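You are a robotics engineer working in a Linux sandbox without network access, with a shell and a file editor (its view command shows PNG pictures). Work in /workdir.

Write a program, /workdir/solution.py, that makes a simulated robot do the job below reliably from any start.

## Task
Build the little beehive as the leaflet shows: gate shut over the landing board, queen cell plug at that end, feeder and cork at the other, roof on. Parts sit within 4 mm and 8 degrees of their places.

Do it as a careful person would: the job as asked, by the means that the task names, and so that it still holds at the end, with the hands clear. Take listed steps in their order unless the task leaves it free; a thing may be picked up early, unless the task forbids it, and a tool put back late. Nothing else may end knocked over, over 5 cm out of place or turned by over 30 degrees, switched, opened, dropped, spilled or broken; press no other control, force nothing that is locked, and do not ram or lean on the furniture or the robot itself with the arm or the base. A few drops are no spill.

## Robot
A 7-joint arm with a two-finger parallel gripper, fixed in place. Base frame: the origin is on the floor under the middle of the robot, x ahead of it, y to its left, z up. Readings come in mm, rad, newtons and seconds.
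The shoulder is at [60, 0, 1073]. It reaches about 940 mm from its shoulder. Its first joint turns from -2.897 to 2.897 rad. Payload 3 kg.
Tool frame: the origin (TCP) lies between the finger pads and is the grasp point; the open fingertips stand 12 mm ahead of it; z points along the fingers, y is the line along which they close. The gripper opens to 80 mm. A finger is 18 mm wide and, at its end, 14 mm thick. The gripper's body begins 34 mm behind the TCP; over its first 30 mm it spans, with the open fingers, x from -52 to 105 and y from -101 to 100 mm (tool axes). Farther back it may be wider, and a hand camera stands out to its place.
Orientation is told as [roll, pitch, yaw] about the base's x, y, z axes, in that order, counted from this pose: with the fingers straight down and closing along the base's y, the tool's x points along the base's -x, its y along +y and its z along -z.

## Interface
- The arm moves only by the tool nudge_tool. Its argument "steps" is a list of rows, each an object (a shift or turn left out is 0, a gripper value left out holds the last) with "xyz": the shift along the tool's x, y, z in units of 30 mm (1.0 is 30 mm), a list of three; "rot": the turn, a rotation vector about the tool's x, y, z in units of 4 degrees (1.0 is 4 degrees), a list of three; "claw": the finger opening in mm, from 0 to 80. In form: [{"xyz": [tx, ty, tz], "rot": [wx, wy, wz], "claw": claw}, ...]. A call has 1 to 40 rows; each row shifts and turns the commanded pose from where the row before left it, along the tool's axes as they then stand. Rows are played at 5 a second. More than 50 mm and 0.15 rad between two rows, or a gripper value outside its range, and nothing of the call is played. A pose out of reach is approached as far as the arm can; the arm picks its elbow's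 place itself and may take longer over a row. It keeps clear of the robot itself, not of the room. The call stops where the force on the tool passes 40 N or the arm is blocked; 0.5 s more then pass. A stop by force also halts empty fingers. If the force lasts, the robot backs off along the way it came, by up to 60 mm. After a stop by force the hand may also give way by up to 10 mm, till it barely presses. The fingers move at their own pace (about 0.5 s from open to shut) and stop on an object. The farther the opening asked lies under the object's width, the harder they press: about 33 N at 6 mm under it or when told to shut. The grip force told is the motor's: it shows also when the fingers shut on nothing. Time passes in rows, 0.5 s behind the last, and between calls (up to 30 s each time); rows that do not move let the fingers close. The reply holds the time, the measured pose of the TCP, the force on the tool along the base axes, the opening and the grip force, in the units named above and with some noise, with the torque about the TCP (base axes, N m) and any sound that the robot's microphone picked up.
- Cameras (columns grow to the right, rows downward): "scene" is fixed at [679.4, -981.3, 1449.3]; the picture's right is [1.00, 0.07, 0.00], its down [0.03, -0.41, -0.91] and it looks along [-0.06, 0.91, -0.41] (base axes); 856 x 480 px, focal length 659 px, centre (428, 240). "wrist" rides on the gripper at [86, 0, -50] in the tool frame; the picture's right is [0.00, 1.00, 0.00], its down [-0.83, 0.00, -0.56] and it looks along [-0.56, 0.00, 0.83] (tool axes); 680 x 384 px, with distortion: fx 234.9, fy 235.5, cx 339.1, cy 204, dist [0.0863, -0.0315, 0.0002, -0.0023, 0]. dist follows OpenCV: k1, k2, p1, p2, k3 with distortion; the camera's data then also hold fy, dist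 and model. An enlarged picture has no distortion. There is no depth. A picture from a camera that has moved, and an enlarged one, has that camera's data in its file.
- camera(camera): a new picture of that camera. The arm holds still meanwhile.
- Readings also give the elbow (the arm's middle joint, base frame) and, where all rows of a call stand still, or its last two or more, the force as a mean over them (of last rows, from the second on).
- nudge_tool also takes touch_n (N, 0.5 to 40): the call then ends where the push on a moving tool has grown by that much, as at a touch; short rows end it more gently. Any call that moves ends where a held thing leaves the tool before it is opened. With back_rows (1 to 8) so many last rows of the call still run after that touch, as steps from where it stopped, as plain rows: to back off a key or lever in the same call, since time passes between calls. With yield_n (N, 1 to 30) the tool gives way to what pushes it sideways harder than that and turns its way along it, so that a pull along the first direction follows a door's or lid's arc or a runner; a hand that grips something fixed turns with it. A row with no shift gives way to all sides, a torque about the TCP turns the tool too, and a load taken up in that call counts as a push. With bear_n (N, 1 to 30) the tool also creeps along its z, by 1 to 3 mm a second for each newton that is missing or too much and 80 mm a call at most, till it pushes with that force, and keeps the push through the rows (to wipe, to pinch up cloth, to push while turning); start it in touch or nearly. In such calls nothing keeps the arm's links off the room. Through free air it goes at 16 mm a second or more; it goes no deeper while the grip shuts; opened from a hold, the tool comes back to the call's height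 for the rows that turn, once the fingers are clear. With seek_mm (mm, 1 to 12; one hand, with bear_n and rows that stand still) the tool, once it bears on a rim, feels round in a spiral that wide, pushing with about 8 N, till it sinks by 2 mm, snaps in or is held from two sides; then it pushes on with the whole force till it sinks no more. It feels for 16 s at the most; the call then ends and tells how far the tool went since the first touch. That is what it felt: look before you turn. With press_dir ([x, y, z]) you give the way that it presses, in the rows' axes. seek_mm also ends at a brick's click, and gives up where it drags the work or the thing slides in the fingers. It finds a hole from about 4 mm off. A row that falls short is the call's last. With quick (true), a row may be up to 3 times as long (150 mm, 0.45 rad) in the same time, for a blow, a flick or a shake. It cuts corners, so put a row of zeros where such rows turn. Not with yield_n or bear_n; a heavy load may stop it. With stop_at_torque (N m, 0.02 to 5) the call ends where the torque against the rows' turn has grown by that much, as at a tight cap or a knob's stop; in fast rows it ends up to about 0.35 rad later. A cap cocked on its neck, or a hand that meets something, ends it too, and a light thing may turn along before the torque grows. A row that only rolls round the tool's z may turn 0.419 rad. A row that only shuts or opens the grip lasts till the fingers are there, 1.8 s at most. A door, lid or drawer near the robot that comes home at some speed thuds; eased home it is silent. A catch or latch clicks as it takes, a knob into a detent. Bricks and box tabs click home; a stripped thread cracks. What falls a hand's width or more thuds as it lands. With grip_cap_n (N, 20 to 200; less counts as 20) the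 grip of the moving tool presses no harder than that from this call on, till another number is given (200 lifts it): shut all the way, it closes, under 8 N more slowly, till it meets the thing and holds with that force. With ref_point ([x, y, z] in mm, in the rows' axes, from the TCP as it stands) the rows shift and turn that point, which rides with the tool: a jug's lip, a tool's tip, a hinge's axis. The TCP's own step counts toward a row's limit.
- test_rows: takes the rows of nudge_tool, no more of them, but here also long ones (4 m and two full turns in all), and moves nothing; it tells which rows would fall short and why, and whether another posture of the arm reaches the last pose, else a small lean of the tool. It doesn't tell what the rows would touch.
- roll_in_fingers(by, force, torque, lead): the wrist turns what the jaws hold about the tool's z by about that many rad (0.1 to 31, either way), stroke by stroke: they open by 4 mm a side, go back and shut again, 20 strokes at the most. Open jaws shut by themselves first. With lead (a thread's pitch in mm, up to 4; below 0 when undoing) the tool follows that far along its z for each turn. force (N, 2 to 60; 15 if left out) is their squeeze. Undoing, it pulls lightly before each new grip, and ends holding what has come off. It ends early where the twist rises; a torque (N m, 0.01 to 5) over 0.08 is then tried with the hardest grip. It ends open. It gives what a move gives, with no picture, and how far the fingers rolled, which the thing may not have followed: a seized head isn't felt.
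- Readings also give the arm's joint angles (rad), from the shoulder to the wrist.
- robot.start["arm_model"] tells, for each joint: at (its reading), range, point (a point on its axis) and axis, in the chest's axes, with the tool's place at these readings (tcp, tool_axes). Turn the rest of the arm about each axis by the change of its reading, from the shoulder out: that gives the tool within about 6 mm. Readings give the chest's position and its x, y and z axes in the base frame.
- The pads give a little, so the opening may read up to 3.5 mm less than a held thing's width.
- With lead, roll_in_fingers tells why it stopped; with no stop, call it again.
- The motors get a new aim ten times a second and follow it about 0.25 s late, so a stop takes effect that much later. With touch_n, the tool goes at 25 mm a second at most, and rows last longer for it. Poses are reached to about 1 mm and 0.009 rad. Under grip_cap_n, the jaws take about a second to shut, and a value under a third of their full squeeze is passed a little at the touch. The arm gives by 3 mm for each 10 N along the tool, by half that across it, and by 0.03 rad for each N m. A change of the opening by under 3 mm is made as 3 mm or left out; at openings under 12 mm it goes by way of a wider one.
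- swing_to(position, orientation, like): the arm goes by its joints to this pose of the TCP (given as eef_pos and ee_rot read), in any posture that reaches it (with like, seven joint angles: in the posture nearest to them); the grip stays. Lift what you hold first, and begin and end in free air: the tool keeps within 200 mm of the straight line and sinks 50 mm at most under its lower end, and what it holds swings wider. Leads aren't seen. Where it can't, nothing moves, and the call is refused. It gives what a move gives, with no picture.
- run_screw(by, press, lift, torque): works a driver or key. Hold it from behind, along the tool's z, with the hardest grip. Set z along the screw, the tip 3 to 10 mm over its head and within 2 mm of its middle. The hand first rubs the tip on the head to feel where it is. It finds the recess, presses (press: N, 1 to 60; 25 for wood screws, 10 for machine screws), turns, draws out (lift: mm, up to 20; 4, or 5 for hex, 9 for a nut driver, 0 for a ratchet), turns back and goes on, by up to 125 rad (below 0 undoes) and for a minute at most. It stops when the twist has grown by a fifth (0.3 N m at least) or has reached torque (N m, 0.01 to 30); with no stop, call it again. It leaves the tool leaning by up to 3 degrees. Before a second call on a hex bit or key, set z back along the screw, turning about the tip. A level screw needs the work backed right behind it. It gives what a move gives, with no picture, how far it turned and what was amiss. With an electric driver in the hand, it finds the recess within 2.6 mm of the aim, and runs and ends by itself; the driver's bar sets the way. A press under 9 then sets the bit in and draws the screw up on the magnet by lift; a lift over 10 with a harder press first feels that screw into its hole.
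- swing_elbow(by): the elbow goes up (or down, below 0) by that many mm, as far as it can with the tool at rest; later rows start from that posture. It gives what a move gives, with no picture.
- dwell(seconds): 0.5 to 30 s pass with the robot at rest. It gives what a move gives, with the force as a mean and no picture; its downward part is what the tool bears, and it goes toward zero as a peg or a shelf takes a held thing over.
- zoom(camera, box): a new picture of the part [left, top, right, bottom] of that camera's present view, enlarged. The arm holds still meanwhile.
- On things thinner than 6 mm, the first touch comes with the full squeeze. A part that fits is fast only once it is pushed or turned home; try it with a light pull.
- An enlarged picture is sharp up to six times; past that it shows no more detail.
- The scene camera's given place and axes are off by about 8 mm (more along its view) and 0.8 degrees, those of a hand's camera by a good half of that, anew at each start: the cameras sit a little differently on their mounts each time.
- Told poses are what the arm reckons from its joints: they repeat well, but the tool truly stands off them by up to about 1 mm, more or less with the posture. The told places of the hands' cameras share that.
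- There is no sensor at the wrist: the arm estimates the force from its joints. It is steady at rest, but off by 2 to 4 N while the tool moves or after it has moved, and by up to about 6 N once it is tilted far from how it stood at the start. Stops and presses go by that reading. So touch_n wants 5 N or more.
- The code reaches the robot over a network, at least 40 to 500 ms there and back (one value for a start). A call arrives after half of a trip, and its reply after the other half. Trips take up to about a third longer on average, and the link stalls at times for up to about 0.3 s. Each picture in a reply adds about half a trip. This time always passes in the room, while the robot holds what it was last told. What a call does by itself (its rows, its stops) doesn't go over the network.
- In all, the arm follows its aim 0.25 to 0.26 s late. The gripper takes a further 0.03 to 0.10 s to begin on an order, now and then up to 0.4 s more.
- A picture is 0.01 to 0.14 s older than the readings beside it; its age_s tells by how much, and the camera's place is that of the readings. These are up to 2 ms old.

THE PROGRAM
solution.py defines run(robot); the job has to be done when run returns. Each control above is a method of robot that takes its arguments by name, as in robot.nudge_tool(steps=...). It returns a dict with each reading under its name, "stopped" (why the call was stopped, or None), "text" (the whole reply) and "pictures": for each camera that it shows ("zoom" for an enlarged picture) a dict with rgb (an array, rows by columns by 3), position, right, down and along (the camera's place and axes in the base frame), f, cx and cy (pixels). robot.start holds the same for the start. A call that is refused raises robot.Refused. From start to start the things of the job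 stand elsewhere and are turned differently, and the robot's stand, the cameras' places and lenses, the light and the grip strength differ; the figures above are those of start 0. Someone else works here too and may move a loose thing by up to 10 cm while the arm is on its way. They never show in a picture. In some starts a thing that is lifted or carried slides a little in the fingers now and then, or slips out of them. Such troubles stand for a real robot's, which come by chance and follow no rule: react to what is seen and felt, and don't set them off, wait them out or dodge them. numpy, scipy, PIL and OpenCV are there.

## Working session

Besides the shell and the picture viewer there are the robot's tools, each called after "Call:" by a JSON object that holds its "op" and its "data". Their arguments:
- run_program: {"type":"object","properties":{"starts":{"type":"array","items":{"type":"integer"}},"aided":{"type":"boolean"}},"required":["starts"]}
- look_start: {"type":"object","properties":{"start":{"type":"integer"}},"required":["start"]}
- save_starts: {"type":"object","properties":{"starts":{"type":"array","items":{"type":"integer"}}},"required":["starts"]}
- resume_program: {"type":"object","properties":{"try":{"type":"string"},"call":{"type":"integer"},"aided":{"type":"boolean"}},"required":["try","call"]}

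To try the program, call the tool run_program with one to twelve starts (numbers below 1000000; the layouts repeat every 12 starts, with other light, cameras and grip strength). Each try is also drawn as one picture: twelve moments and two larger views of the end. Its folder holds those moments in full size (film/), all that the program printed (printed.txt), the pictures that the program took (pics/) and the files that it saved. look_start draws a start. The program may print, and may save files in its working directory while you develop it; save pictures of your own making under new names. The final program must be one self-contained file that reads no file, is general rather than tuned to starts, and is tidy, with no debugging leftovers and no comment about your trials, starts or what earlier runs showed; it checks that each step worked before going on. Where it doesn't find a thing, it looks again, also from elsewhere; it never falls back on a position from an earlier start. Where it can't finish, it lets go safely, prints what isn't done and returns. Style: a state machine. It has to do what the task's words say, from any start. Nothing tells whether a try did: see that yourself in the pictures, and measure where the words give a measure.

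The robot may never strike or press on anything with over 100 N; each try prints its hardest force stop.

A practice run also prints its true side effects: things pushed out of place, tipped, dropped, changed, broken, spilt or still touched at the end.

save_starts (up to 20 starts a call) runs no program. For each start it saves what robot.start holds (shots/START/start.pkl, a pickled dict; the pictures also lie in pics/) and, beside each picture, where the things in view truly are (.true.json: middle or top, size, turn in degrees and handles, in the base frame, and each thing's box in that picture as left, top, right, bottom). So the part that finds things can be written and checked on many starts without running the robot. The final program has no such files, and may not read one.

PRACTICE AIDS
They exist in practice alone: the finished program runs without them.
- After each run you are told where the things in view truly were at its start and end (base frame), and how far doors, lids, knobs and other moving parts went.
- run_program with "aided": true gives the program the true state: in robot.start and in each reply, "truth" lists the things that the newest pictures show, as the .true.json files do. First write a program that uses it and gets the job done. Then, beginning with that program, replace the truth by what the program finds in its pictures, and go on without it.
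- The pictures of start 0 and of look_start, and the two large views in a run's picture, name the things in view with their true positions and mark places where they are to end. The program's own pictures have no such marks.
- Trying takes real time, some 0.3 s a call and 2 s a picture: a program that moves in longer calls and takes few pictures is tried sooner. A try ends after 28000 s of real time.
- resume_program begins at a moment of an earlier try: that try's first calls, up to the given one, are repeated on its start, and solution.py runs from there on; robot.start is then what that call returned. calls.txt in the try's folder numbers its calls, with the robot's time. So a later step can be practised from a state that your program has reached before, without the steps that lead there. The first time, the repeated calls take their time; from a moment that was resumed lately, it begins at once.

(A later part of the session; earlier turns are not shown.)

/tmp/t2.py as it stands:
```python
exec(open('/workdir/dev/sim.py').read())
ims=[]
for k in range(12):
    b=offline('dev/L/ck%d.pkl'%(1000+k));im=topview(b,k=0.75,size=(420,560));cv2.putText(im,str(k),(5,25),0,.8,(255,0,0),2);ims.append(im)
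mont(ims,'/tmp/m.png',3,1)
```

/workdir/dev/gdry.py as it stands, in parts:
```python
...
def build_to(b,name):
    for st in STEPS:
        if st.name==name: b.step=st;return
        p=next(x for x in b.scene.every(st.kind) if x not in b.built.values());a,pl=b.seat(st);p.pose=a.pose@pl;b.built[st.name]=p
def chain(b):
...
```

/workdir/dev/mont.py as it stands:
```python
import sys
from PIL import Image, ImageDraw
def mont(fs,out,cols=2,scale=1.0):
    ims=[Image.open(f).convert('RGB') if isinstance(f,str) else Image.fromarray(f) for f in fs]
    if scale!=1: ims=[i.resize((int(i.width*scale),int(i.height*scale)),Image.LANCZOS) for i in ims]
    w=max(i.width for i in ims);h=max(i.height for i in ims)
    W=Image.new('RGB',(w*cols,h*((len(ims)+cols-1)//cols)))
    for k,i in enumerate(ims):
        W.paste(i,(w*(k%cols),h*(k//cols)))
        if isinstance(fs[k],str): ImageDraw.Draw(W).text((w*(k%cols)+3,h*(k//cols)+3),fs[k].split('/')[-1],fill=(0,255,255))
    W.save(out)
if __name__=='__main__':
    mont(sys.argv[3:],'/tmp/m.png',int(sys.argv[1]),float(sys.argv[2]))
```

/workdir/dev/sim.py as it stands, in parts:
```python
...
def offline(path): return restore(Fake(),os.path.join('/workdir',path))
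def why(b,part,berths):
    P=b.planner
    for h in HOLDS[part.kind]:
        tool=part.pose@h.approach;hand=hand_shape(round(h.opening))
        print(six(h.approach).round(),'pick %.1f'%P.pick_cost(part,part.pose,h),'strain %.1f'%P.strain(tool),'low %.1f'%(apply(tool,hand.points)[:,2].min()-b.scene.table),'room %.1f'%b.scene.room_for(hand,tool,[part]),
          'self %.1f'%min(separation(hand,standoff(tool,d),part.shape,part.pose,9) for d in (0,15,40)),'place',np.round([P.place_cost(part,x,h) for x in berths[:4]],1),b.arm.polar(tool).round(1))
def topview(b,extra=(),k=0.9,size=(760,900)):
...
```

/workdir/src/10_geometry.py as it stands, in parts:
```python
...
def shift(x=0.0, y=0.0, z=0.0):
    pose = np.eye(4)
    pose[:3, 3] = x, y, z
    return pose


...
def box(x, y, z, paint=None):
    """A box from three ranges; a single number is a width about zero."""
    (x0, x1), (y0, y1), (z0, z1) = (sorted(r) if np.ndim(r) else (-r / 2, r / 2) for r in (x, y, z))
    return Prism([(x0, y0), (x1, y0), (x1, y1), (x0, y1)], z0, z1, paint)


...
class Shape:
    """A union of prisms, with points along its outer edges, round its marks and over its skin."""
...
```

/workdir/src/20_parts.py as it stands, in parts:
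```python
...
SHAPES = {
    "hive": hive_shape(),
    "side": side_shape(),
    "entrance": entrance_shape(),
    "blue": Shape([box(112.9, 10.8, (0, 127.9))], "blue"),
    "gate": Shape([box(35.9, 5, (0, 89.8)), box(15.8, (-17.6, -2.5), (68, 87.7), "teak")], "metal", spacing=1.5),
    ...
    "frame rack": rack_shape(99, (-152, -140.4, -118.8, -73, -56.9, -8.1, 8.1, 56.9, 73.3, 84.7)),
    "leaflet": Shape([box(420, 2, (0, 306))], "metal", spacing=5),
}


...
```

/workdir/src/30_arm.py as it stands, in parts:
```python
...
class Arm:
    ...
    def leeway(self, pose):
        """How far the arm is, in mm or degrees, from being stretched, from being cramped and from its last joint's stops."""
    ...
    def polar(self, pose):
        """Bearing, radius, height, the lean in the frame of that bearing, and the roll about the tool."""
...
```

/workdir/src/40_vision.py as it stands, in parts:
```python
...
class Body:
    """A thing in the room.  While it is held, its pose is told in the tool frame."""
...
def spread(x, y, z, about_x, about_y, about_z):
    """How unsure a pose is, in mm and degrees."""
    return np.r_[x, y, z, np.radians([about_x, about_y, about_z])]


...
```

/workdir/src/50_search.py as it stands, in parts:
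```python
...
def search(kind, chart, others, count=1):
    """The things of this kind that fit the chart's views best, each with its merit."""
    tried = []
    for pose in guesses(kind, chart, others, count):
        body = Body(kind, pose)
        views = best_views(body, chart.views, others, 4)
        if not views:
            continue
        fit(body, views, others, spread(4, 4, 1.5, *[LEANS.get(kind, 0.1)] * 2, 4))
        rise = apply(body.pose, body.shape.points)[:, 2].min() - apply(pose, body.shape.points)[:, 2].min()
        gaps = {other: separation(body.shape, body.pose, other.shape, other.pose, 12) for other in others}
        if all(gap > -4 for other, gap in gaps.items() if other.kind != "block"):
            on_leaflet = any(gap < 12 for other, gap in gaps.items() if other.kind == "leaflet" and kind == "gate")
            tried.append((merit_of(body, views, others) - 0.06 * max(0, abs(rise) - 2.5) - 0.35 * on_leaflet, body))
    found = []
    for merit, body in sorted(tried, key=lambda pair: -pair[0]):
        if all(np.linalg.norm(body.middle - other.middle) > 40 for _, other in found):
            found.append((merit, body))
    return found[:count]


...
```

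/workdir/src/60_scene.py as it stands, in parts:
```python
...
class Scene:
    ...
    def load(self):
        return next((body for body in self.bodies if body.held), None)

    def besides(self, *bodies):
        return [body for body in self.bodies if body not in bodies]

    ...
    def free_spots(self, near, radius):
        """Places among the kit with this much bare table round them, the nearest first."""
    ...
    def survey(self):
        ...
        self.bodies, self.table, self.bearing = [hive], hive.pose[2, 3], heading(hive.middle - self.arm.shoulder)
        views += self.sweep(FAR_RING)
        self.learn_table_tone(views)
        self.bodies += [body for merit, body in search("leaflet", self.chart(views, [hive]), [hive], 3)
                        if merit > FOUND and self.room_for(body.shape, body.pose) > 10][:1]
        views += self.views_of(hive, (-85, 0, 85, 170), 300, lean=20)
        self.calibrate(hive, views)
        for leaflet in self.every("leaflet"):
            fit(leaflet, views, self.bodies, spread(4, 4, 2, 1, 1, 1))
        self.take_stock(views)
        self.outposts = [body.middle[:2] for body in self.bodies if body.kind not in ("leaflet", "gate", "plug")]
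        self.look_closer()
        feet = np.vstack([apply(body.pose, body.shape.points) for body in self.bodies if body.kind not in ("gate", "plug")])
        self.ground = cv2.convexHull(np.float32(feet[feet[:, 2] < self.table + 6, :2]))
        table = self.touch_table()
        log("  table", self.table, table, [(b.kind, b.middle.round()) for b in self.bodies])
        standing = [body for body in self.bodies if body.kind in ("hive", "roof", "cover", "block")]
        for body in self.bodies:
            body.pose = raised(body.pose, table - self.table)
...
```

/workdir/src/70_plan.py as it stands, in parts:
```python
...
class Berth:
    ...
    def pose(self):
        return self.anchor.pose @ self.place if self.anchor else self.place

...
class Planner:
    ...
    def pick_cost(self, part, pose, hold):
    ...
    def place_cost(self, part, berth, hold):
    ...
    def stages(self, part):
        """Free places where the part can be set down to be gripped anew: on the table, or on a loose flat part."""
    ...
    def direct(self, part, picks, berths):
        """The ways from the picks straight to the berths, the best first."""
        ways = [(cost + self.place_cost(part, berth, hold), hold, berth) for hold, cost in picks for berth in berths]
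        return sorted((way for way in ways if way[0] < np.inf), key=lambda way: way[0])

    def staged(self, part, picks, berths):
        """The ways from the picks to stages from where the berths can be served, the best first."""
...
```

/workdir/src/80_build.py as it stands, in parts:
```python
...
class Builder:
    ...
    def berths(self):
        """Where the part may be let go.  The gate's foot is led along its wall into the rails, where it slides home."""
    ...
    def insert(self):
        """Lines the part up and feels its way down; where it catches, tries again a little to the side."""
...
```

```bash
cd /workdir; cat dev/rec.py dev/gdry.py dev/dry.py dev/sim.py; cat mk lg
```

```text
# dev: replay a run's survey from its recorded pictures:  python3 dev/rec.py runs/019_start44 ...
exec(open('/workdir/dev/sim.py').read())
import json
KIND={'hive floor':'hive','notched side wall':'side','blue end wall':'blue','entrance wall':'entrance','wax frame':'frame','red feeder':'feeder','entrance gate':'gate','cover board':'cover','queen cell plug':'plug','cork stopper':'cork','hive roof':'roof'}
def pic(path):
    d=json.load(open(path[:-4]+'.json'));d['rgb']=np.array(_Im.open(path).convert('RGB'));return d
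def zooms(d): return sorted(glob.glob(os.path.join('/workdir',d,'pics/*_zoom.png')),key=lambda f:int(os.path.basename(f).split('_')[0]))
def first_ck(d):
    c=sorted(glob.glob(os.path.join('/workdir',d,'ck*.pkl')),key=lambda f:int(f.split('ck')[-1][:-4]));return c[0] if c else None
def replay(d):
    b=offline(first_ck(d) or first_ck('runs/019_start44'));sc=b.scene;sc.bodies=[];sc.outposts=[];sc.camera.error=np.eye(4);sc.table=740.
    p=pic(os.path.join('/workdir',d,'pics/000_scene.png'));eye,along=np.array(p['position']),np.array(p['along'])
    sc.bearing=heading(eye+along*(860-eye[2])/along[2]-sc.arm.shoulder)
    Z=iter(zooms(d));nxt=lambda:View(pic(next(Z)),sc.camera,80)
    sc.arm.fingers=lambda *a,**k:None
    sc.sweep=lambda stations=NEAR_RING+FAR_RING,turned=0:[nxt() for _ in stations]
    sc.views_of=lambda body,rolls,*a,**k:[nxt() for _ in rolls]
    sc.touch_table=lambda:740.;sc.look_closer=lambda:None
    return b
def compare(b,d):
    k=int(d.split('start')[1])%12
    T=json.load(open(glob.glob(f'/workdir/shots/{k}/pics/*scene.true.json')[0]))['things'];bad=[]
    for t in T:
        if t['name'] not in KIND: continue
        c=[x for x in b.scene.every(KIND[t['name']])]
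        if not c: bad.append((t['name'],'missing'));continue
        x=min(c,key=lambda x:np.linalg.norm(x.middle-t['centre']));e=x.middle-t['centre']
        if x.kind=='hive': e[2]-=5
        tilt=angle_between(x.pose[:3,2],UP);yaw=(heading(x.pose[:3,0])-t['yaw']+90)%180-90
        if x.kind in('gate','entrance','hive'): yaw=(heading(x.pose[:3,0])-t['yaw']+180)%360-180
        if np.linalg.norm(e)>4.5 or abs(tilt-t['tilt'])>4 or (abs(yaw)>4 and x.kind not in('cork','plug')): bad.append((x.kind,e.round(),round(tilt),t['tilt'],round(yaw)))
    h=inv(shift(*b.hive.middle[:2])@turn('z',heading(b.hive.middle-b.arm.shoulder)))
    print(d[-11:],'table %.1f'%b.scene.table,'stand',[x.middle.round() for x in b.scene.every('stand')],'leaf',[(x.middle.round(),round(heading(x.pose[:3,0]))) for x in b.scene.every('leaflet')],bad,flush=True)
if __name__=='__main__':
    import resource
    for d in sys.argv[1:]:
        b=replay(d);t0=time.time();FO=[];log=lambda *a:FO.append('%s %.2f'%a[1:3]) if a[0]=='  found' and (a[2]<.9 or a[1] in('gate','stand','plug','cork')) else None
        b.scene.survey();compare(b,d);_BASE[0]=1000+int(d.split('start')[1])%12;checkpoint(b);os.system('mkdir -p /workdir/dev/L; mv /tmp/ck%d.pkl /workdir/dev/L/'%_BASE[0]);print('  ',*FO,'   %.0fs %dMB'%(time.time()-t0,resource.getrusage(0).ru_maxrss/1024))
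# plan the gate in each layout (optionally with random poses):  python3 dev/gdry.py N seeds
exec(open('/workdir/dev/sim.py').read())
def build_to(b,name):
    for st in STEPS:
        if st.name==name: b.step=st;return
        p=next(x for x in b.scene.every(st.kind) if x not in b.built.values());a,pl=b.seat(st);p.pose=a.pose@pl;b.built[st.name]=p
def chain(b):
    out=[]
    for it in range(7):
        B=b.berths();r=b.planner.route(b.part,B)
        if not r:
            S=b.planner.slides(b.part,B);d=next(filter(None,(b.planner.dragging(b.part,x) for x in S[:8])),None)
            if not d: return out+['FAIL']
            out.append('drag%s'%d[1][:2].round());b.part.pose=shift(*d[1]*(.5 if b.part.kind in PEGS else .9))@b.part.pose;continue
        h,be=r;t=be.pose@h.pose
        out.append('%s h%d(%.0f/%.0f)%s'%('place' if be.anchor else 'stage',HOLDS[b.part.kind].index(h),b.planner.pick_cost(b.part,b.part.pose,h),b.planner.place_cost(b.part,be,h),''))
        b.part.pose=be.pose
        if be.anchor: return out
    return out+['LOOP']
if __name__=='__main__':
  kind={'gate':'gate','plug':'queen cell plug'}[sys.argv[1]];n=int(sys.argv[2])
  for k in map(int,sys.argv[3:]):
    rnd=np.random.default_rng(k)
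    for j in range(n):
        b=offline('dev/L/ck%d.pkl'%(1000+k));sc=b.scene
        if not sc.one('stand'): sc.bodies.append(Body('stand',shift(558,148,740)@turn('z',-48)))
        b.part=sc.one(sys.argv[1]);home=sc.one('stand') if kind=='gate' else sc.one('block')
        while j:
            if j==1 and kind=='gate': b.part.pose=home.pose@turn('z',180*(k%2));break
            b.part.pose=shift(*home.middle[:2]+rnd.uniform(-110,110,2),740)@turn('z',rnd.uniform(0,360))@shift(*-apply(STANCES[b.part.kind],b.part.shape.middle)[:2])@STANCES[b.part.kind]
            if sc.room_for(b.part.shape,b.part.pose,[b.part])>0 and sc.depth_in_kit(b.part.middle)>-45: break
        build_to(b,kind);t0=time.time();print(k,j,*chain(b),'%.0fs'%(time.time()-t0),end=' | ',flush=True)
    print()
exec(open('/workdir/dev/sim.py').read())
b=offline(sys.argv[1])
for st in STEPS:
    if st.name in b.built: continue
    loose=[x for x in b.scene.every(st.kind) if x not in b.built.values()]
    if not loose: print(st.name,'MISSING');break
    b.step=st;b.part=min(loose,key=b.effort)
    for it in range(5):
        B=b.berths();t0=time.time();r=b.planner.route(b.part,B,st.kind!='roof')
        if not r:
            if st.kind not in('roof','cover','gate'): print(st.name,'NO GRIP');break
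            S=b.planner.slides(b.part,B);d=next(filter(None,(b.planner.dragging(b.part,x) for x in S[:8])),None)
            if not d: print(st.name,'NO DRAG',np.round(S),b.part.middle);break
            print(st.name,'%.1fs drag'%(time.time()-t0),S[0].round(),d[1].round(),b.arm.polar(d[0]).round(1));b.part.pose=shift(*d[1]*.8)@b.part.pose;continue
        h,be=r;t=be.pose@h.pose
        if st.kind not in('side','blue','entrance','frame') or h.cost: print(st.name,'%.1fs'%(time.time()-t0),be.anchor and be.anchor.kind,'hold',HOLDS[st.kind].index(h),'cost %.1f %.1f'%(b.planner.pick_cost(b.part,b.part.pose,h),b.planner.place_cost(b.part,be,h)),b.arm.polar(b.part.pose@h.approach).round(1)[[1,3,4,5]],b.arm.polar(t).round(1)[[1,3,4,5]])
        b.part.pose=be.pose
        if be.anchor and be.anchor.kind!='stand': break
    a,p=b.seat(st);b.part.pose=a.pose@p;b.built[st.name]=b.part
# dev: offline planner harness:  exec(open('dev/sim.py').read()); b=offline('runs/x/ck150.pkl')
import sys,glob,os,pickle,time; sys.path.insert(0,'/workdir/dev')
from mont import mont
os.chdir('/tmp')
for _f in sorted(glob.glob('/workdir/src/*.py'))+['/workdir/dev/devtail.py']: exec(compile(open(_f).read(),_f,'exec'))
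DEV={}
def log(*a): print(*a)
class Fake:
    class Refused(Exception): pass
    def __init__(s):
        s.start=pickle.load(open('/workdir/shots/0/start.pkl','rb'))
    def dwell(s,**k): return {k:v for k,v in s.start.items() if k not in('pictures',)}
    def test_rows(s,**k): return {}
def offline(path): return restore(Fake(),os.path.join('/workdir',path))
def why(b,part,berths):
    P=b.planner
    for h in HOLDS[part.kind]:
        tool=part.pose@h.approach;hand=hand_shape(round(h.opening))
        print(six(h.approach).round(),'pick %.1f'%P.pick_cost(part,part.pose,h),'strain %.1f'%P.strain(tool),'low %.1f'%(apply(tool,hand.points)[:,2].min()-b.scene.table),'room %.1f'%b.scene.room_for(hand,tool,[part]),
          'self %.1f'%min(separation(hand,standoff(tool,d),part.shape,part.pose,9) for d in (0,15,40)),'place',np.round([P.place_cost(part,x,h) for x in berths[:4]],1),b.arm.polar(tool).round(1))
def topview(b,extra=(),k=0.9,size=(760,900)):
    R=turn('z',-heading(b.hive.middle-b.arm.shoulder));im=np.full((size[0],size[1],3),255,'u1')
    def px(p): q=apply(R,np.atleast_2d(p)-b.arm.shoulder);return np.c_[size[1]/2-q[:,1]*k,size[0]-(q[:,0]-280)*k].astype(np.int32)
    for shape,pose,col,name in [(x.shape,x.pose,(0,0,0) if x.kind!='rack' else (180,180,180),x.kind) for x in b.scene.bodies]+list(extra):
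        for so in shape.solids:
            c=apply(pose,[(x,y,z) for x,y in so.outline for z in(so.bottom,so.top)]);cv2.polylines(im,[cv2.convexHull(px(c))],True,col,1)
    cv2.polylines(im,[px(np.c_[b.scene.ground[:,0],np.zeros(len(b.scene.ground))])],True,(0,200,0),1)
    return im
#!/bin/sh
# ./mk "dict(steps=4,setbacks=1,ck='/workdir/runs/x/ck33.pkl')"
cd /workdir; (cat src/*.py dev/devtail.py; echo "DEV=${1:-dict()}") > solution.py; python3 -m py_compile solution.py && wc -l solution.py
#!/bin/sh
# ./lg RUNDIR [from-line]  : short view of a log
grep -v -e "  stop: stopped in row .*as was asked" -e "  off \[" -e "STATE \(locate\|plan\|carry\|release\|choose\|insert\)" runs/$1*/log.txt | cut -c1-${W:-190} | tail -n +${2:-1}
```

```bash
cd /workdir; python3 - <<'E'
import sys; sys.path.insert(0,'dev'); from ed import sub
sub('50_', "other.shape, other.pose, 12) for other in others}", "other.shape, other.pose, 30) for other in others}")
sub('50_', "on_leaflet = any(gap < 12 for", "on_leaflet = any(gap < 30 for")
E
python3 dev/rec.py runs/020_start52 runs/020_start48
```

```text
020_start52 table 740.0 stand [array([558., 149., 751.])] leaf [(array([751., 556., 872.]), -56)] [('gate', array([362., 282., -32.]), 88, 2, -10)]
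   frame 0.89 frame 0.88 stand 0.74 gate 0.83 plug 0.91 cork 1.12    44s 300MB
020_start48 table 740.0 stand [] leaf [(array([774., 588., 878.]), -50)] []
   frame 0.89 frame 0.88 stand 0.52 gate 1.14 plug 0.85 cork 1.13    46s 305MB
```

```bash
cd /workdir; python3 - <<'E'
import sys; sys.path.insert(0,'dev'); from ed import sub
sub('50_', "other.shape, other.pose, 30) for other in others}", "other.shape, other.pose, 12) for other in others}")
sub('50_', 'on_leaflet = any(gap < 30 for other, gap in gaps.items() if other.kind == "leaflet" and kind == "gate")', 'on_easel = any(gap < 12 for other, gap in gaps.items() if other.kind == "easel" and kind == "gate")')
sub('50_', "0.35 * on_leaflet", "0.35 * on_easel")
sub('20_', '''    "leaflet": Shape([box(420, 2, (0, 306))], "metal", spacing=5),
''', '''    "leaflet": Shape([box(420, 2, (0, 306))], "metal", spacing=5),
    "easel": Shape([box(470, 4, (0, 330))], "metal", spacing=6),
''')
sub('60_', '''            fit(leaflet, views, self.bodies, spread(4, 4, 2, 1, 1, 1))
''','''            fit(leaflet, views, self.bodies, spread(4, 4, 2, 1, 1, 1))
            self.bodies = self.besides(leaflet) + [Body("easel", leaflet.pose)]
''')
sub('60_', 'if body.kind not in ("leaflet", "gate", "plug")]','if body.kind not in ("easel", "gate", "plug")]')
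E
sed -i "s/every('leaflet')/every('easel')/" dev/rec.py
grep -n leaflet src/*.py; python3 dev/rec.py runs/020_start52; python3 dev/mont.py 3 0.8 $(ls runs/020_start48/pics/*zoom.png | head -9)
```

```text
src/10_geometry.py:5:the wrist camera's pictures.  A state machine follows the leaflet's steps and
src/20_parts.py:92:    "leaflet": Shape([box(420, 2, (0, 306))], "metal", spacing=5),
src/20_parts.py:105:               leaflet=laid("leaflet", "x", -30))
src/20_parts.py:108:LEANS = {"gate": 3, "plug": 0.3, "cork": 0.3, "leaflet": 1, "side": 0.5, "entrance": 0.5, "blue": 0.5, "frame": 0.5}
src/60_scene.py:281:        self.bodies += [body for merit, body in search("leaflet", self.chart(views, [hive]), [hive], 3)
src/60_scene.py:285:        for leaflet in self.every("leaflet"):
src/60_scene.py:286:            fit(leaflet, views, self.bodies, spread(4, 4, 2, 1, 1, 1))
src/60_scene.py:287:            self.bodies = self.besides(leaflet) + [Body("easel", leaflet.pose)]
src/80_build.py:2:# ---------------------------------------------------------------- the leaflet's steps
src/80_build.py:124:        """Takes the leaflet's next step and the nearest loose part for it."""
020_start52 table 740.0 stand [array([558., 149., 751.])] leaf [(array([756., 560., 882.]), -56)] []
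   frame 0.89 frame 0.88 stand 0.74 gate 0.74 plug 0.91 cork 1.12    41s 302MB
```

View /tmp/m.png

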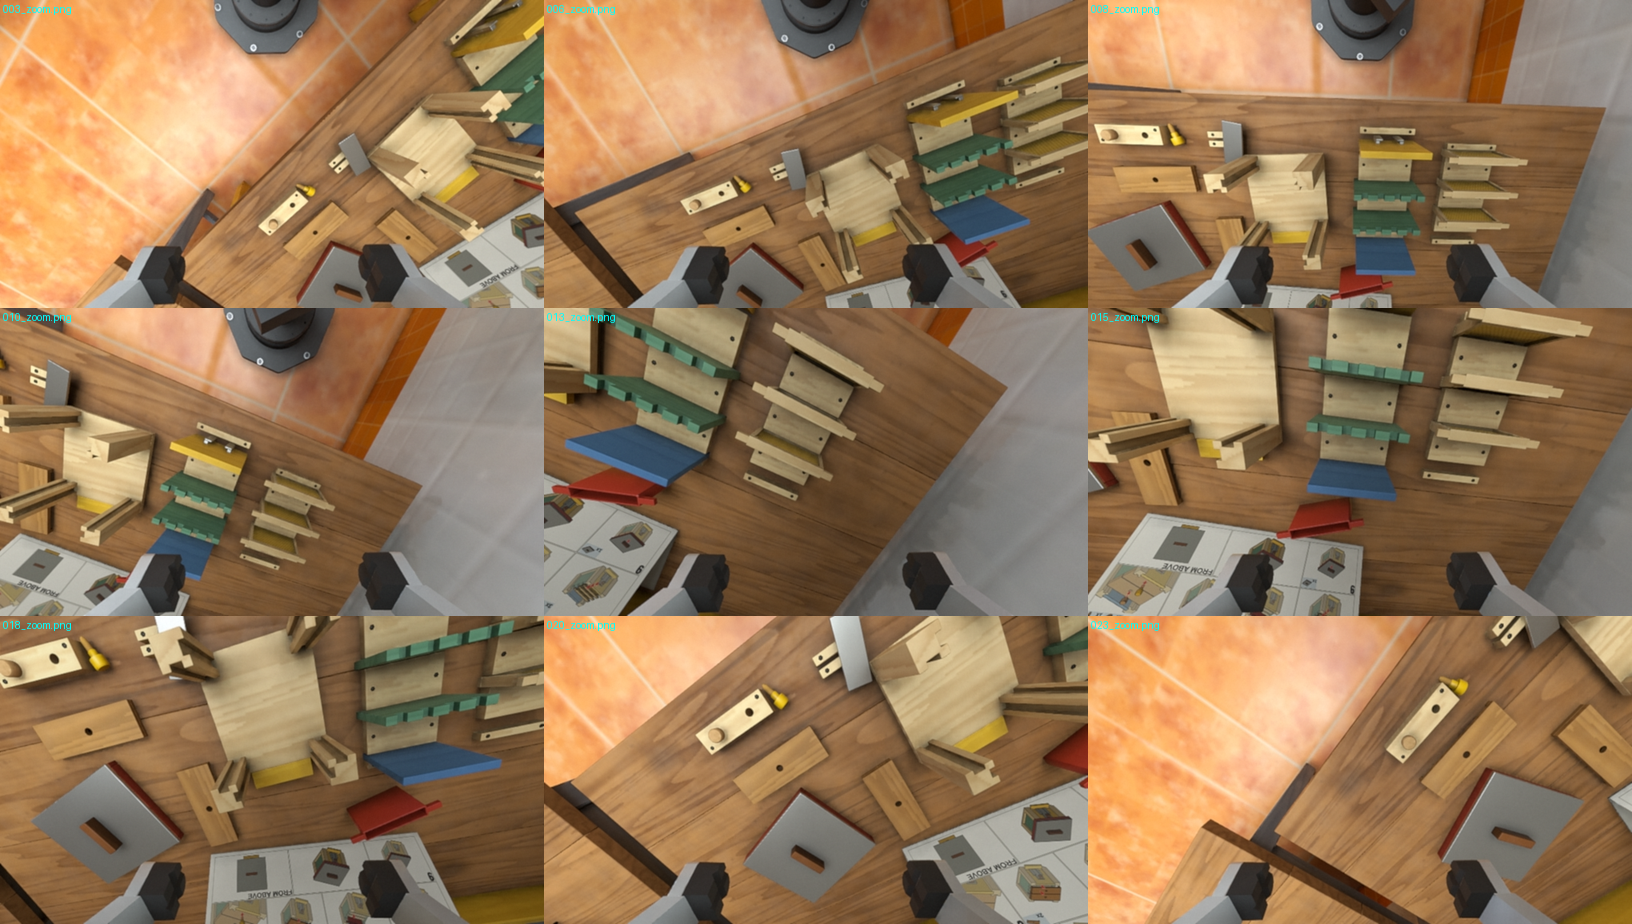

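```bash
cd /workdir; grep -e found -e table runs/020_start48/log.txt | head -30 | cut -c1-200; cat > /tmp/t.py <<'E'
exec(open('/workdir/dev/gdry.py').read().split("if __name__")[0])
b=offline('dev/L/ck1000.pkl');sc=b.scene
d=pickle.load(open(sorted(glob.glob('/workdir/runs/020_start48/ck*.pkl'))[0],'rb'))
print([(k,p[:3,3].round()) for k,p,_ in d['bodies'] if k in('stand','gate')])
for k,p,_ in d['bodies']:
    if k=='stand': sc.bodies.append(Body(k,p))
b.part=sc.one('gate');build_to(b,'gate');print(b.part.pose.round(2))
why(b,b.part,b.berths())
print(chain(b))
E
python3 /tmp/t.py
```

```text
[39 299s]   table 738.1451771018395 740.3256457919176 [('hive', array([561., 330., 821.])), ('leaflet', array([774., 588., 876.])), ('roof', array([891., 188., 765.])), ('side', array([385., 442., 789
[39 302s] CHECKPOINT 39 0 table 740.3
[63 350s] CHECKPOINT 63 1 table 740.3
[95 417s] CHECKPOINT 95 2 table 740.3
[117 470s] CHECKPOINT 117 3 table 740.3
[147 534s] CHECKPOINT 147 4 table 740.3
[203 649s] CHECKPOINT 203 5 table 740.3
[244 719s] CHECKPOINT 244 6 table 740.3
[270 768s] CHECKPOINT 270 7 table 740.3
[302 830s] CHECKPOINT 302 8 table 740.3
[347 905s] CHECKPOINT 347 9 table 740.3
[386 973s] CHECKPOINT 386 10 table 740.3
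[('gate', array([511., 146., 773.])), ('stand', array([559., 149., 741.]))]
[[ -0.57   0.14   0.81 510.87]
 [  0.82   0.1    0.56 146.18]
 [ -0.     0.98  -0.17 773.16]
 [  0.     0.     0.     1.  ]]
[  0.  -8.  94.   0. 180.   0.] pick inf strain inf low -110.9 room -27.1 self 3.4 place [inf inf 51.] [ 20.7 561.4 749.5  -0.4   1.7 104.3]
[   0.   -8.   94. -180.    0.    0.] pick inf strain inf low -110.9 room -27.1 self 3.4 place [ inf  inf 51.5] [ 20.7 561.4 749.5  -0.4   1.7 -75.7]
[   0.  -13.   88. -127.  127.    0.] pick inf strain inf low -114.1 room -28.2 self -1.0 place [48.4 49.8 51. ] [ 20.5 555.2 744.9  -0.4   1.7 194.5]
[  0. -13.  88. 127. 127.  -0.] pick inf strain inf low -91.2 room -28.2 self -1.0 place [46.8 48.2 49.4] [ 20.5 555.2 744.9  -0.4   1.7  14.5]
[   0.  -13.   89.  123. -123.   10.] pick inf strain inf low -102.8 room -45.3 self -1.0 place [48.6 49.9 51.1] [ 20.5 556.2 744.7  -0.4   1.5 194.4]
[  0. -13.  89. 123. 123. -10.] pick inf strain inf low -51.8 room -45.3 self -1.0 place [46.8 48.1 49.3] [ 20.5 556.2 744.7  -0.4   1.5  14.4]
[   0.  -14.   88. -119.  119.   16.] pick inf strain inf low -152.2 room -5.2 self -1.0 place [49.2 50.6 51.9] [ 20.5 555.2 744.6  -0.5   1.9 194.5]
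[   0.  -14.   88. -119. -119.  -16.] pick inf strain inf low -152.2 room -5.2 self -1.0 place [47.7 49.1 50.4] [ 20.5 555.2 744.6  -0.5   1.9  14.5]
[   0.  -15.   87. -110.  110.   30.] pick inf strain inf low -203.5 room -4.2 self -0.9 place [inf inf inf] [ 20.5 554.  743.3  -0.6   2.2 194.5]
[   0.  -15.   87. -110. -110.  -30.] pick inf strain inf low -203.5 room -3.4 self -0.9 place [inf inf inf] [ 20.5 554.  743.3  -0.6   2.2  14.5]
[   0.  -20.   79. -101.  101.   42.] pick inf strain inf low -242.4 room -1.5 self -1.0 place [inf inf inf] [ 20.3 545.6 740.2  -0.6   2.4 194.7]
[   0.  -20.   79. -101. -101.  -42.] pick inf strain inf low -242.4 room -1.5 self -1.0 place [inf inf inf] [ 20.3 545.6 740.2  -0.6   2.4  14.7]
[  0. -20.  79. -94.  94.  49.] pick inf strain inf low -257.3 room -1.2 self -0.2 place [inf inf inf] [ 20.3 545.6 740.2  -0.7   2.6 194.7]
[  0. -20.  79. -94. -94. -49.] pick inf strain inf low -257.3 room -1.2 self -0.2 place [inf inf inf] [ 20.3 545.6 740.2  -0.7   2.6  14.7]
[   0.   -4.   89.  109. -109.   31.] pick inf strain inf low -66.5 room -25.4 self 8.0 place [inf inf inf] [ 20.6 557.8 753.5  -0.3   1.1 194.4]
[  0.  -4.  89. 109. 109. -31.] pick inf strain inf low -19.6 room -25.4 self 8.0 place [50.  51.3 52.5] [ 20.6 557.8 753.5  -0.3   1.1  14.4]
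[   0.   -2.   91.  105. -105.   37.] pick inf strain 3.7 low -54.0 room -25.0 self 8.0 place [inf inf inf] [ 20.7 560.1 754.9  -0.3   1.  194.3]
[  0.  -2.  91. 105. 105. -37.] pick inf strain 3.0 low -10.6 room -25.0 self 8.0 place [51.7 53.  54.2] [ 20.7 560.1 754.9  -0.3   1.   14.3]
[   0.   -1.   92.  100. -100.   43.] pick inf strain 2.6 low -40.5 room -25.1 self 8.0 place [inf inf inf] [ 20.7 561.6 756.5  -0.2   0.9 194.3]
[  0.  -1.  92. 100. 100. -43.] pick inf strain 2.0 low -1.1 room -25.1 self 8.0 place [53.4 54.6 55.8] [ 20.7 561.6 756.5  -0.2   0.9  14.3]
[  0.   1.  93.  97. -97.  46.] pick inf strain 2.3 low -30.2 room -24.5 self 8.0 place [inf inf inf] [ 20.7 562.4 757.6  -0.2   0.8 194.3]
[  0.   1.  93.  97.  97. -46.] pick inf strain 1.7 low 3.0 room -24.5 self 8.0 place [inf inf inf] [ 20.7 562.4 757.6  -0.2   0.8  14.3]
[  0.   2.  68.  99. -99.  44.] pick inf strain 2.4 low -31.0 room -23.7 self 8.0 place [inf inf inf] [ 20.1 538.7 763.3  -0.2   0.9 194.9]
[  0.   2.  68.  99.  99. -44.] pick inf strain 1.8 low 7.4 room -23.7 self 8.0 place [inf inf inf] [ 20.1 538.7 763.3  -0.2   0.9  14.9]
[  0.   2.  68.  89. -89.  54.] pick inf strain 1.7 low -2.3 room -24.7 self 8.0 place [inf inf inf] [ 20.1 538.7 763.3  -0.2   0.6 194.9]
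[  0.   2.  68.  89.  89. -54.] pick inf strain 1.1 low 8.3 room -24.7 self 8.0 place [inf inf inf] [ 20.1 538.7 763.3  -0.2   0.6  14.9]
[  0.   2.  68.  78. -78.  63.] pick inf strain 1.3 low 8.8 room -23.5 self 8.0 place [inf inf inf] [ 20.1 538.7 763.3  -0.1   0.4 194.9]
[  0.   2.  68.  78.  78. -63.] pick inf strain 0.6 low 8.8 room -23.5 self 8.0 place [inf inf inf] [ 20.1 538.7 763.3  -0.1   0.4  14.9]
[  0.   2.  68.  67. -67.  70.] pick inf strain 1.2 low 10.2 room -24.8 self 8.0 place [inf inf inf] [ 20.1 538.7 763.3  -0.    0.1 194.9]
[  0.   2.  68.  67.  67. -70.] pick inf strain 0.5 low 10.2 room -24.8 self 8.0 place [inf inf inf] [ 20.1 538.7 763.3  -0.    0.1  14.9]
[  0.   2.  68.  56. -56.  77.] pick inf strain 2.6 low 10.2 room -25.0 self 8.0 place [inf inf inf] [ 20.1 538.7 763.3   0.   -0.1 194.9]
[  0.   2.  68.  56.  56. -77.] pick inf strain 0.7 low 10.2 room -25.0 self 8.0 place [inf inf inf] [ 20.1 538.7 763.3   0.   -0.1  14.9]
[  0.   2.  68.  45. -45.  82.] pick inf strain inf low 8.8 room -10.6 self 6.0 place [inf inf inf] [ 20.1 538.7 763.3   0.1  -0.4 194.9]
[  0.   2.  68.  45.  45. -82.] pick inf strain 2.0 low 8.8 room -10.6 self 8.0 place [inf inf inf] [ 20.1 538.7 763.3   0.1  -0.4  14.9]
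[  0.   5.  45.  99. -99.  44.] pick inf strain 2.3 low -24.4 room -24.2 self 8.0 place [inf inf inf] [ 19.4 517.3 769.9  -0.2   0.9 195.5]
[  0.   5.  45.  99.  99. -44.] pick inf strain 1.7 low 14.0 room -24.2 self 8.0 place [inf inf inf] [ 19.4 517.3 769.9  -0.2   0.9  15.5]
[  0.   4.  45.  89. -89.  54.] pick inf strain 1.7 low 3.2 room -24.6 self 8.0 place [inf inf inf] [ 19.4 517.1 768.9  -0.2   0.6 195.6]
[  0.   4.  45.  89.  89. -54.] pick inf strain 1.1 low 13.9 room -24.6 self 8.0 place [inf inf inf] [ 19.4 517.1 768.9  -0.2   0.6  15.6]
[  0.   2.  45.  78. -78.  63.] pick inf strain 1.3 low 12.8 room -25.4 self 8.0 place [inf inf inf] [ 19.4 516.9 767.3  -0.1   0.4 195.6]
[  0.   2.  45.  78.  78. -63.] pick inf strain 0.6 low 12.8 room -25.4 self 8.0 place [inf inf inf] [ 19.4 516.9 767.3  -0.1   0.4  15.6]
[  0.   4.  45.  67. -67.  70.] pick inf strain 1.3 low 15.8 room -25.1 self 8.0 place [inf inf inf] [ 19.4 517.1 768.9  -0.    0.1 195.6]
[  0.   4.  45.  67.  67. -70.] pick inf strain 0.5 low 15.8 room -25.1 self 8.0 place [inf inf inf] [ 19.4 517.1 768.9  -0.    0.1  15.6]
[  0.   5.  45.  56. -56.  77.] pick inf strain 3.1 low 16.8 room -6.7 self 8.0 place [inf inf inf] [ 19.4 517.3 769.9   0.   -0.1 195.6]
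[  0.   5.  45.  56.  56. -77.] pick inf strain 0.7 low 16.8 room -6.7 self 8.0 place [inf inf inf] [ 19.4 517.3 769.9   0.   -0.1  15.6]
[  0.   5.  45.  45. -45.  82.] pick inf strain inf low 15.3 room -4.7 self 8.0 place [inf inf inf] [ 19.4 517.3 769.8   0.1  -0.4 195.6]
[  0.   5.  45.  45.  45. -82.] pick inf strain 2.3 low 15.3 room -4.7 self 8.0 place [inf inf inf] [ 19.4 517.3 769.8   0.1  -0.4  15.6]
[  0.  10.  20.  99. -99.  44.] pick inf strain 2.3 low -14.6 room -25.5 self 8.0 place [inf inf inf] [ 18.7 494.6 779.7  -0.3   0.9 196.3]
[  0.  10.  20.  99.  99. -44.] pick inf strain 1.7 low 23.8 room -25.5 self 3.0 place [inf inf inf] [ 18.7 494.6 779.7  -0.3   0.9  16.3]
[  0.   9.  20.  89. -89.  54.] pick inf strain 1.6 low 13.0 room -25.3 self 8.0 place [inf inf inf] [ 18.7 494.4 778.7  -0.2   0.6 196.3]
[  0.   9.  20.  89.  89. -54.] pick inf strain 1.0 low 23.7 room -25.3 self 8.0 place [inf inf inf] [ 18.7 494.4 778.7  -0.2   0.6  16.3]
[  0.   7.  20.  78. -78.  63.] pick inf strain 1.3 low 22.2 room -25.3 self 8.0 place [inf inf inf] [ 18.7 494.1 776.8  -0.1   0.4 196.3]
[  0.   7.  20.  78.  78. -63.] pick inf strain 0.6 low 22.2 room -25.3 self 8.0 place [inf inf inf] [ 18.7 494.1 776.8  -0.1   0.4  16.3]
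[  0.   9.  20.  67. -67.  70.] pick inf strain 1.3 low 25.6 room -6.8 self 8.0 place [inf inf inf] [ 18.7 494.4 778.7  -0.    0.1 196.3]
[  0.   9.  20.  67.  67. -70.] pick inf strain 0.5 low 25.6 room -6.8 self 8.0 place [inf inf inf] [ 18.7 494.4 778.7  -0.    0.1  16.3]
[  0.  10.  20.  56. -56.  77.] pick 8.5 strain 4.1 low 26.6 room 5.8 self 8.0 place [inf inf inf] [ 18.7 494.6 779.7   0.   -0.1 196.3]
[  0.  10.  20.  56.  56. -77.] pick 5.4 strain 0.8 low 26.6 room 5.0 self 8.0 place [inf inf inf] [ 18.7 494.6 779.7   0.   -0.1  16.3]
[  0.  10.  20.  45. -45.  82.] pick inf strain inf low 25.1 room 5.0 self 8.0 place [inf inf inf] [ 18.7 494.6 779.6   0.1  -0.4 196.3]
[  0.  10.  20.  45.  45. -82.] pick 7.3 strain 2.7 low 25.1 room 5.0 self 8.0 place [inf inf inf] [ 18.7 494.6 779.6   0.1  -0.4  16.3]
['drag[ 7. -9.]', 'drag[ 7. -9.]', 'drag[-7.  9.]', 'drag[ 7. -9.]', 'drag[-7.  9.]', 'drag[ 7. -9.]', 'drag[-7.  9.]', 'LOOP']
```

```bash
cd /workdir; cat >> /tmp/t.py <<'E'
E
python3 - <<'E'
s=open('/tmp/t.py').read().split("why(b")[0]
s+='''
P=b.planner;part=b.part;B=b.berths()
picks=sorted([(h,P.pick_cost(part,part.pose,h)) for h in HOLDS['gate']],key=lambda p:p[1]);picks=[p for p in picks if p[1]<np.inf]
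onward={}
for cost,hold,_ in P.direct(part,[(h,0) for h in HOLDS['gate']],B): onward.setdefault(hold,cost)
print(len(onward));n=0
for st in P.stages(part):
    rest=min([c+P.pick_cost(part,st.pose,h) for h,c in onward.items()]);n+=1
    if rest<np.inf: print(b.arm.polar(st.pose)[:3].round(),round(rest),[round(P.place_cost(part,st,h),1) for h,_ in picks],[np.round(b.arm.leeway(st.pose@h.pose)) for h,_ in picks[:1]])
print(n)
cv2.imwrite('/tmp/m.png',topview(b,[(SHAPES['cork'],shift(*s),(255,0,0),'') for s in sc.free_spots(part.middle,26)]))
'''
open('/tmp/t2.py','w').write(s)
E
python3 /tmp/t2.py
```

```text
[('gate', array([511., 146., 773.])), ('stand', array([559., 149., 741.]))]
[[ -0.57   0.14   0.81 510.87]
 [  0.82   0.1    0.56 146.18]
 [ -0.     0.98  -0.17 773.16]
 [  0.     0.     0.     1.  ]]
11
[ 12. 661. 759.] 56 [inf, inf, inf] [array([152.,  15.,  10.])]
[ 32. 459. 742.] 55 [inf, inf, inf] [array([300.,  12., -26.])]
[ 24. 645. 742.] 55 [inf, inf, inf] [array([141.,  31.,  -3.])]
[ 35. 431. 742.] 58 [inf, inf, inf] [array([331.,   0.,  62.])]
104
```

View /tmp/m.png

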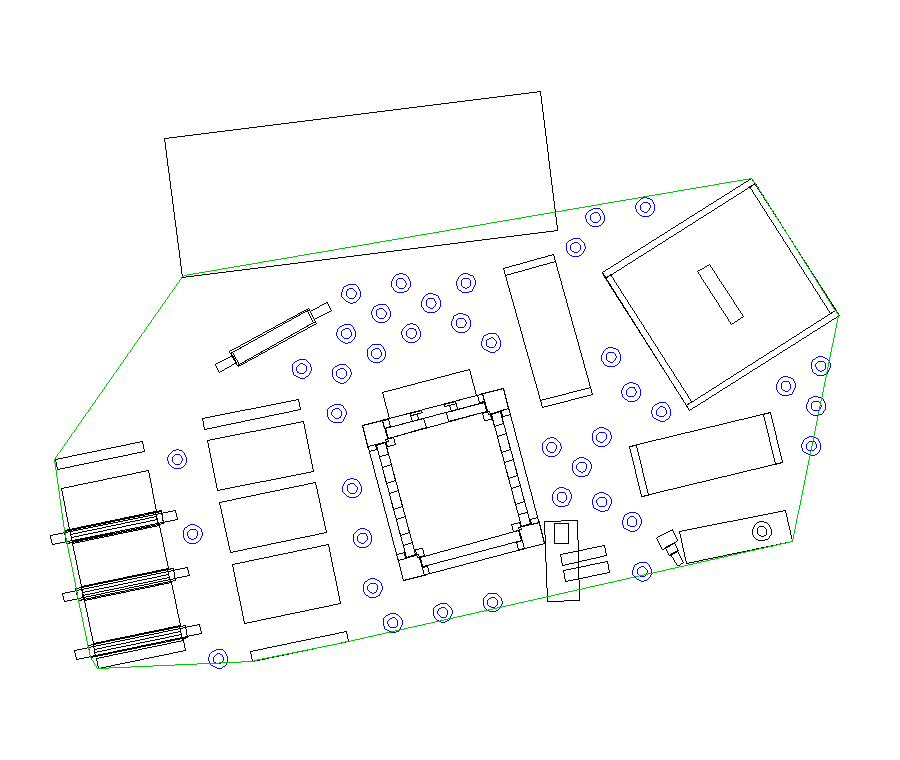

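```bash
cd /workdir; python3 - <<'E'
import sys; sys.path.insert(0,'dev'); from ed import sub
sub('70_', '''    def staged(self, part, picks, berths):
        """The ways from the picks to stages from where the berths can be served, the best first."""
        onward = {}
        for cost, hold, _ in self.direct(part, [(hold, 0) for hold in HOLDS[part.kind] if hold.approach is hold.pose], berths):
            onward.setdefault(hold, cost)
        ways = []
        for stage in self.stages(part):
            rest = min([cost + self.pick_cost(part, stage.pose, hold) for hold, cost in onward.items()] + [np.inf])
            if rest < np.inf:
                ways += [(cost + rest, hold, stage) for cost, hold, _ in self.direct(part, picks[:12], [stage])[:1]]
            if len(ways) >= 12:
                break
        return sorted(ways, key=lambda way: way[0])
''','''    def staged(self, part, picks, berths, depth=2):
        """The ways from the picks to stages from where the berths, or else such stages, can be served."""
        onward = {}
        for cost, hold, _ in self.direct(part, [(hold, 0) for hold in HOLDS[part.kind] if hold.approach is hold.pose], berths):
            onward.setdefault(hold, cost)
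        ways, useful = [], []
        for stage in self.stages(part) if picks else ():
            stage.price = min([cost + self.pick_cost(part, stage.pose, hold) for hold, cost in onward.items()] + [np.inf])
            if stage.price < np.inf:
                useful.append(stage)
                ways += self.direct(part, picks[:12], [stage])[:1]
            if len(ways) >= 12:
                break
        if useful and not ways and depth > 1:
            return self.staged(part, picks, useful[:12], depth - 1)
        return sorted(ways, key=lambda way: way[0])
''')
E
python3 dev/gdry.py gate 1 0 1 2 3 4 5 6 7 8 9 10 11
```

```text
0 0 stage h55(5/65) stage h26(3/57) place h17(3/52) 15s | 
1 0 stage h38(2/54) place h15(3/50) 3s | 
2 0 drag[-49.  51.] drag[-35.  61.] place h15(4/50) 24s | 
3 0 place h19(2/52) 0s | 
4 0 place h2(4/47) 0s | 
5 0 stage h38(4/55) place h20(3/51) 2s | 
6 0 stage h50(4/57) place h20(3/51) 2s | 
7 0 stage h27(3/56) place h21(2/51) 2s | 
8 0 stage h26(2/53) place h15(2/49) 2s | 
9 0 drag[16. -1.] stage h51(7/56) place h21(1/51) 5s | 
10 0 stage h26(2/56) place h20(3/51) 2s | 
11 0 drag[ 36. -20.] stage h27(3/57) place h17(3/51) 10s | 
```

```bash
cd /workdir; python3 dev/gdry.py plug 1 0 1 2 3 4 5 6 7 8 9 10 11
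```

```text
0 0 stage h48(10/10) place h17(2/7) 4s | 
1 0 stage h49(9/9) place h13(3/5) 4s | 
2 0 stage h48(9/9) place h13(2/5) 3s | 
3 0 stage h48(12/10) place h17(2/6) 5s | 
4 0 drag[32.  3.] stage h33(8/11) place h17(2/6) 14s | 
5 0 stage h19(5/9) place h13(2/5) 4s | 
6 0 stage h18(4/10) place h17(2/6) 5s | 
7 0 drag[-11. -20.] stage h49(9/10) place h17(2/6) 6s | 
8 0 stage h19(4/11) place h13(2/7) 4s | 
9 0 stage h19(4/9) place h15(2/6) 4s | 
10 0 stage h48(9/12) place h17(3/6) 6s | 
11 0 stage h48(9/9) place h13(3/5) 5s | 
```

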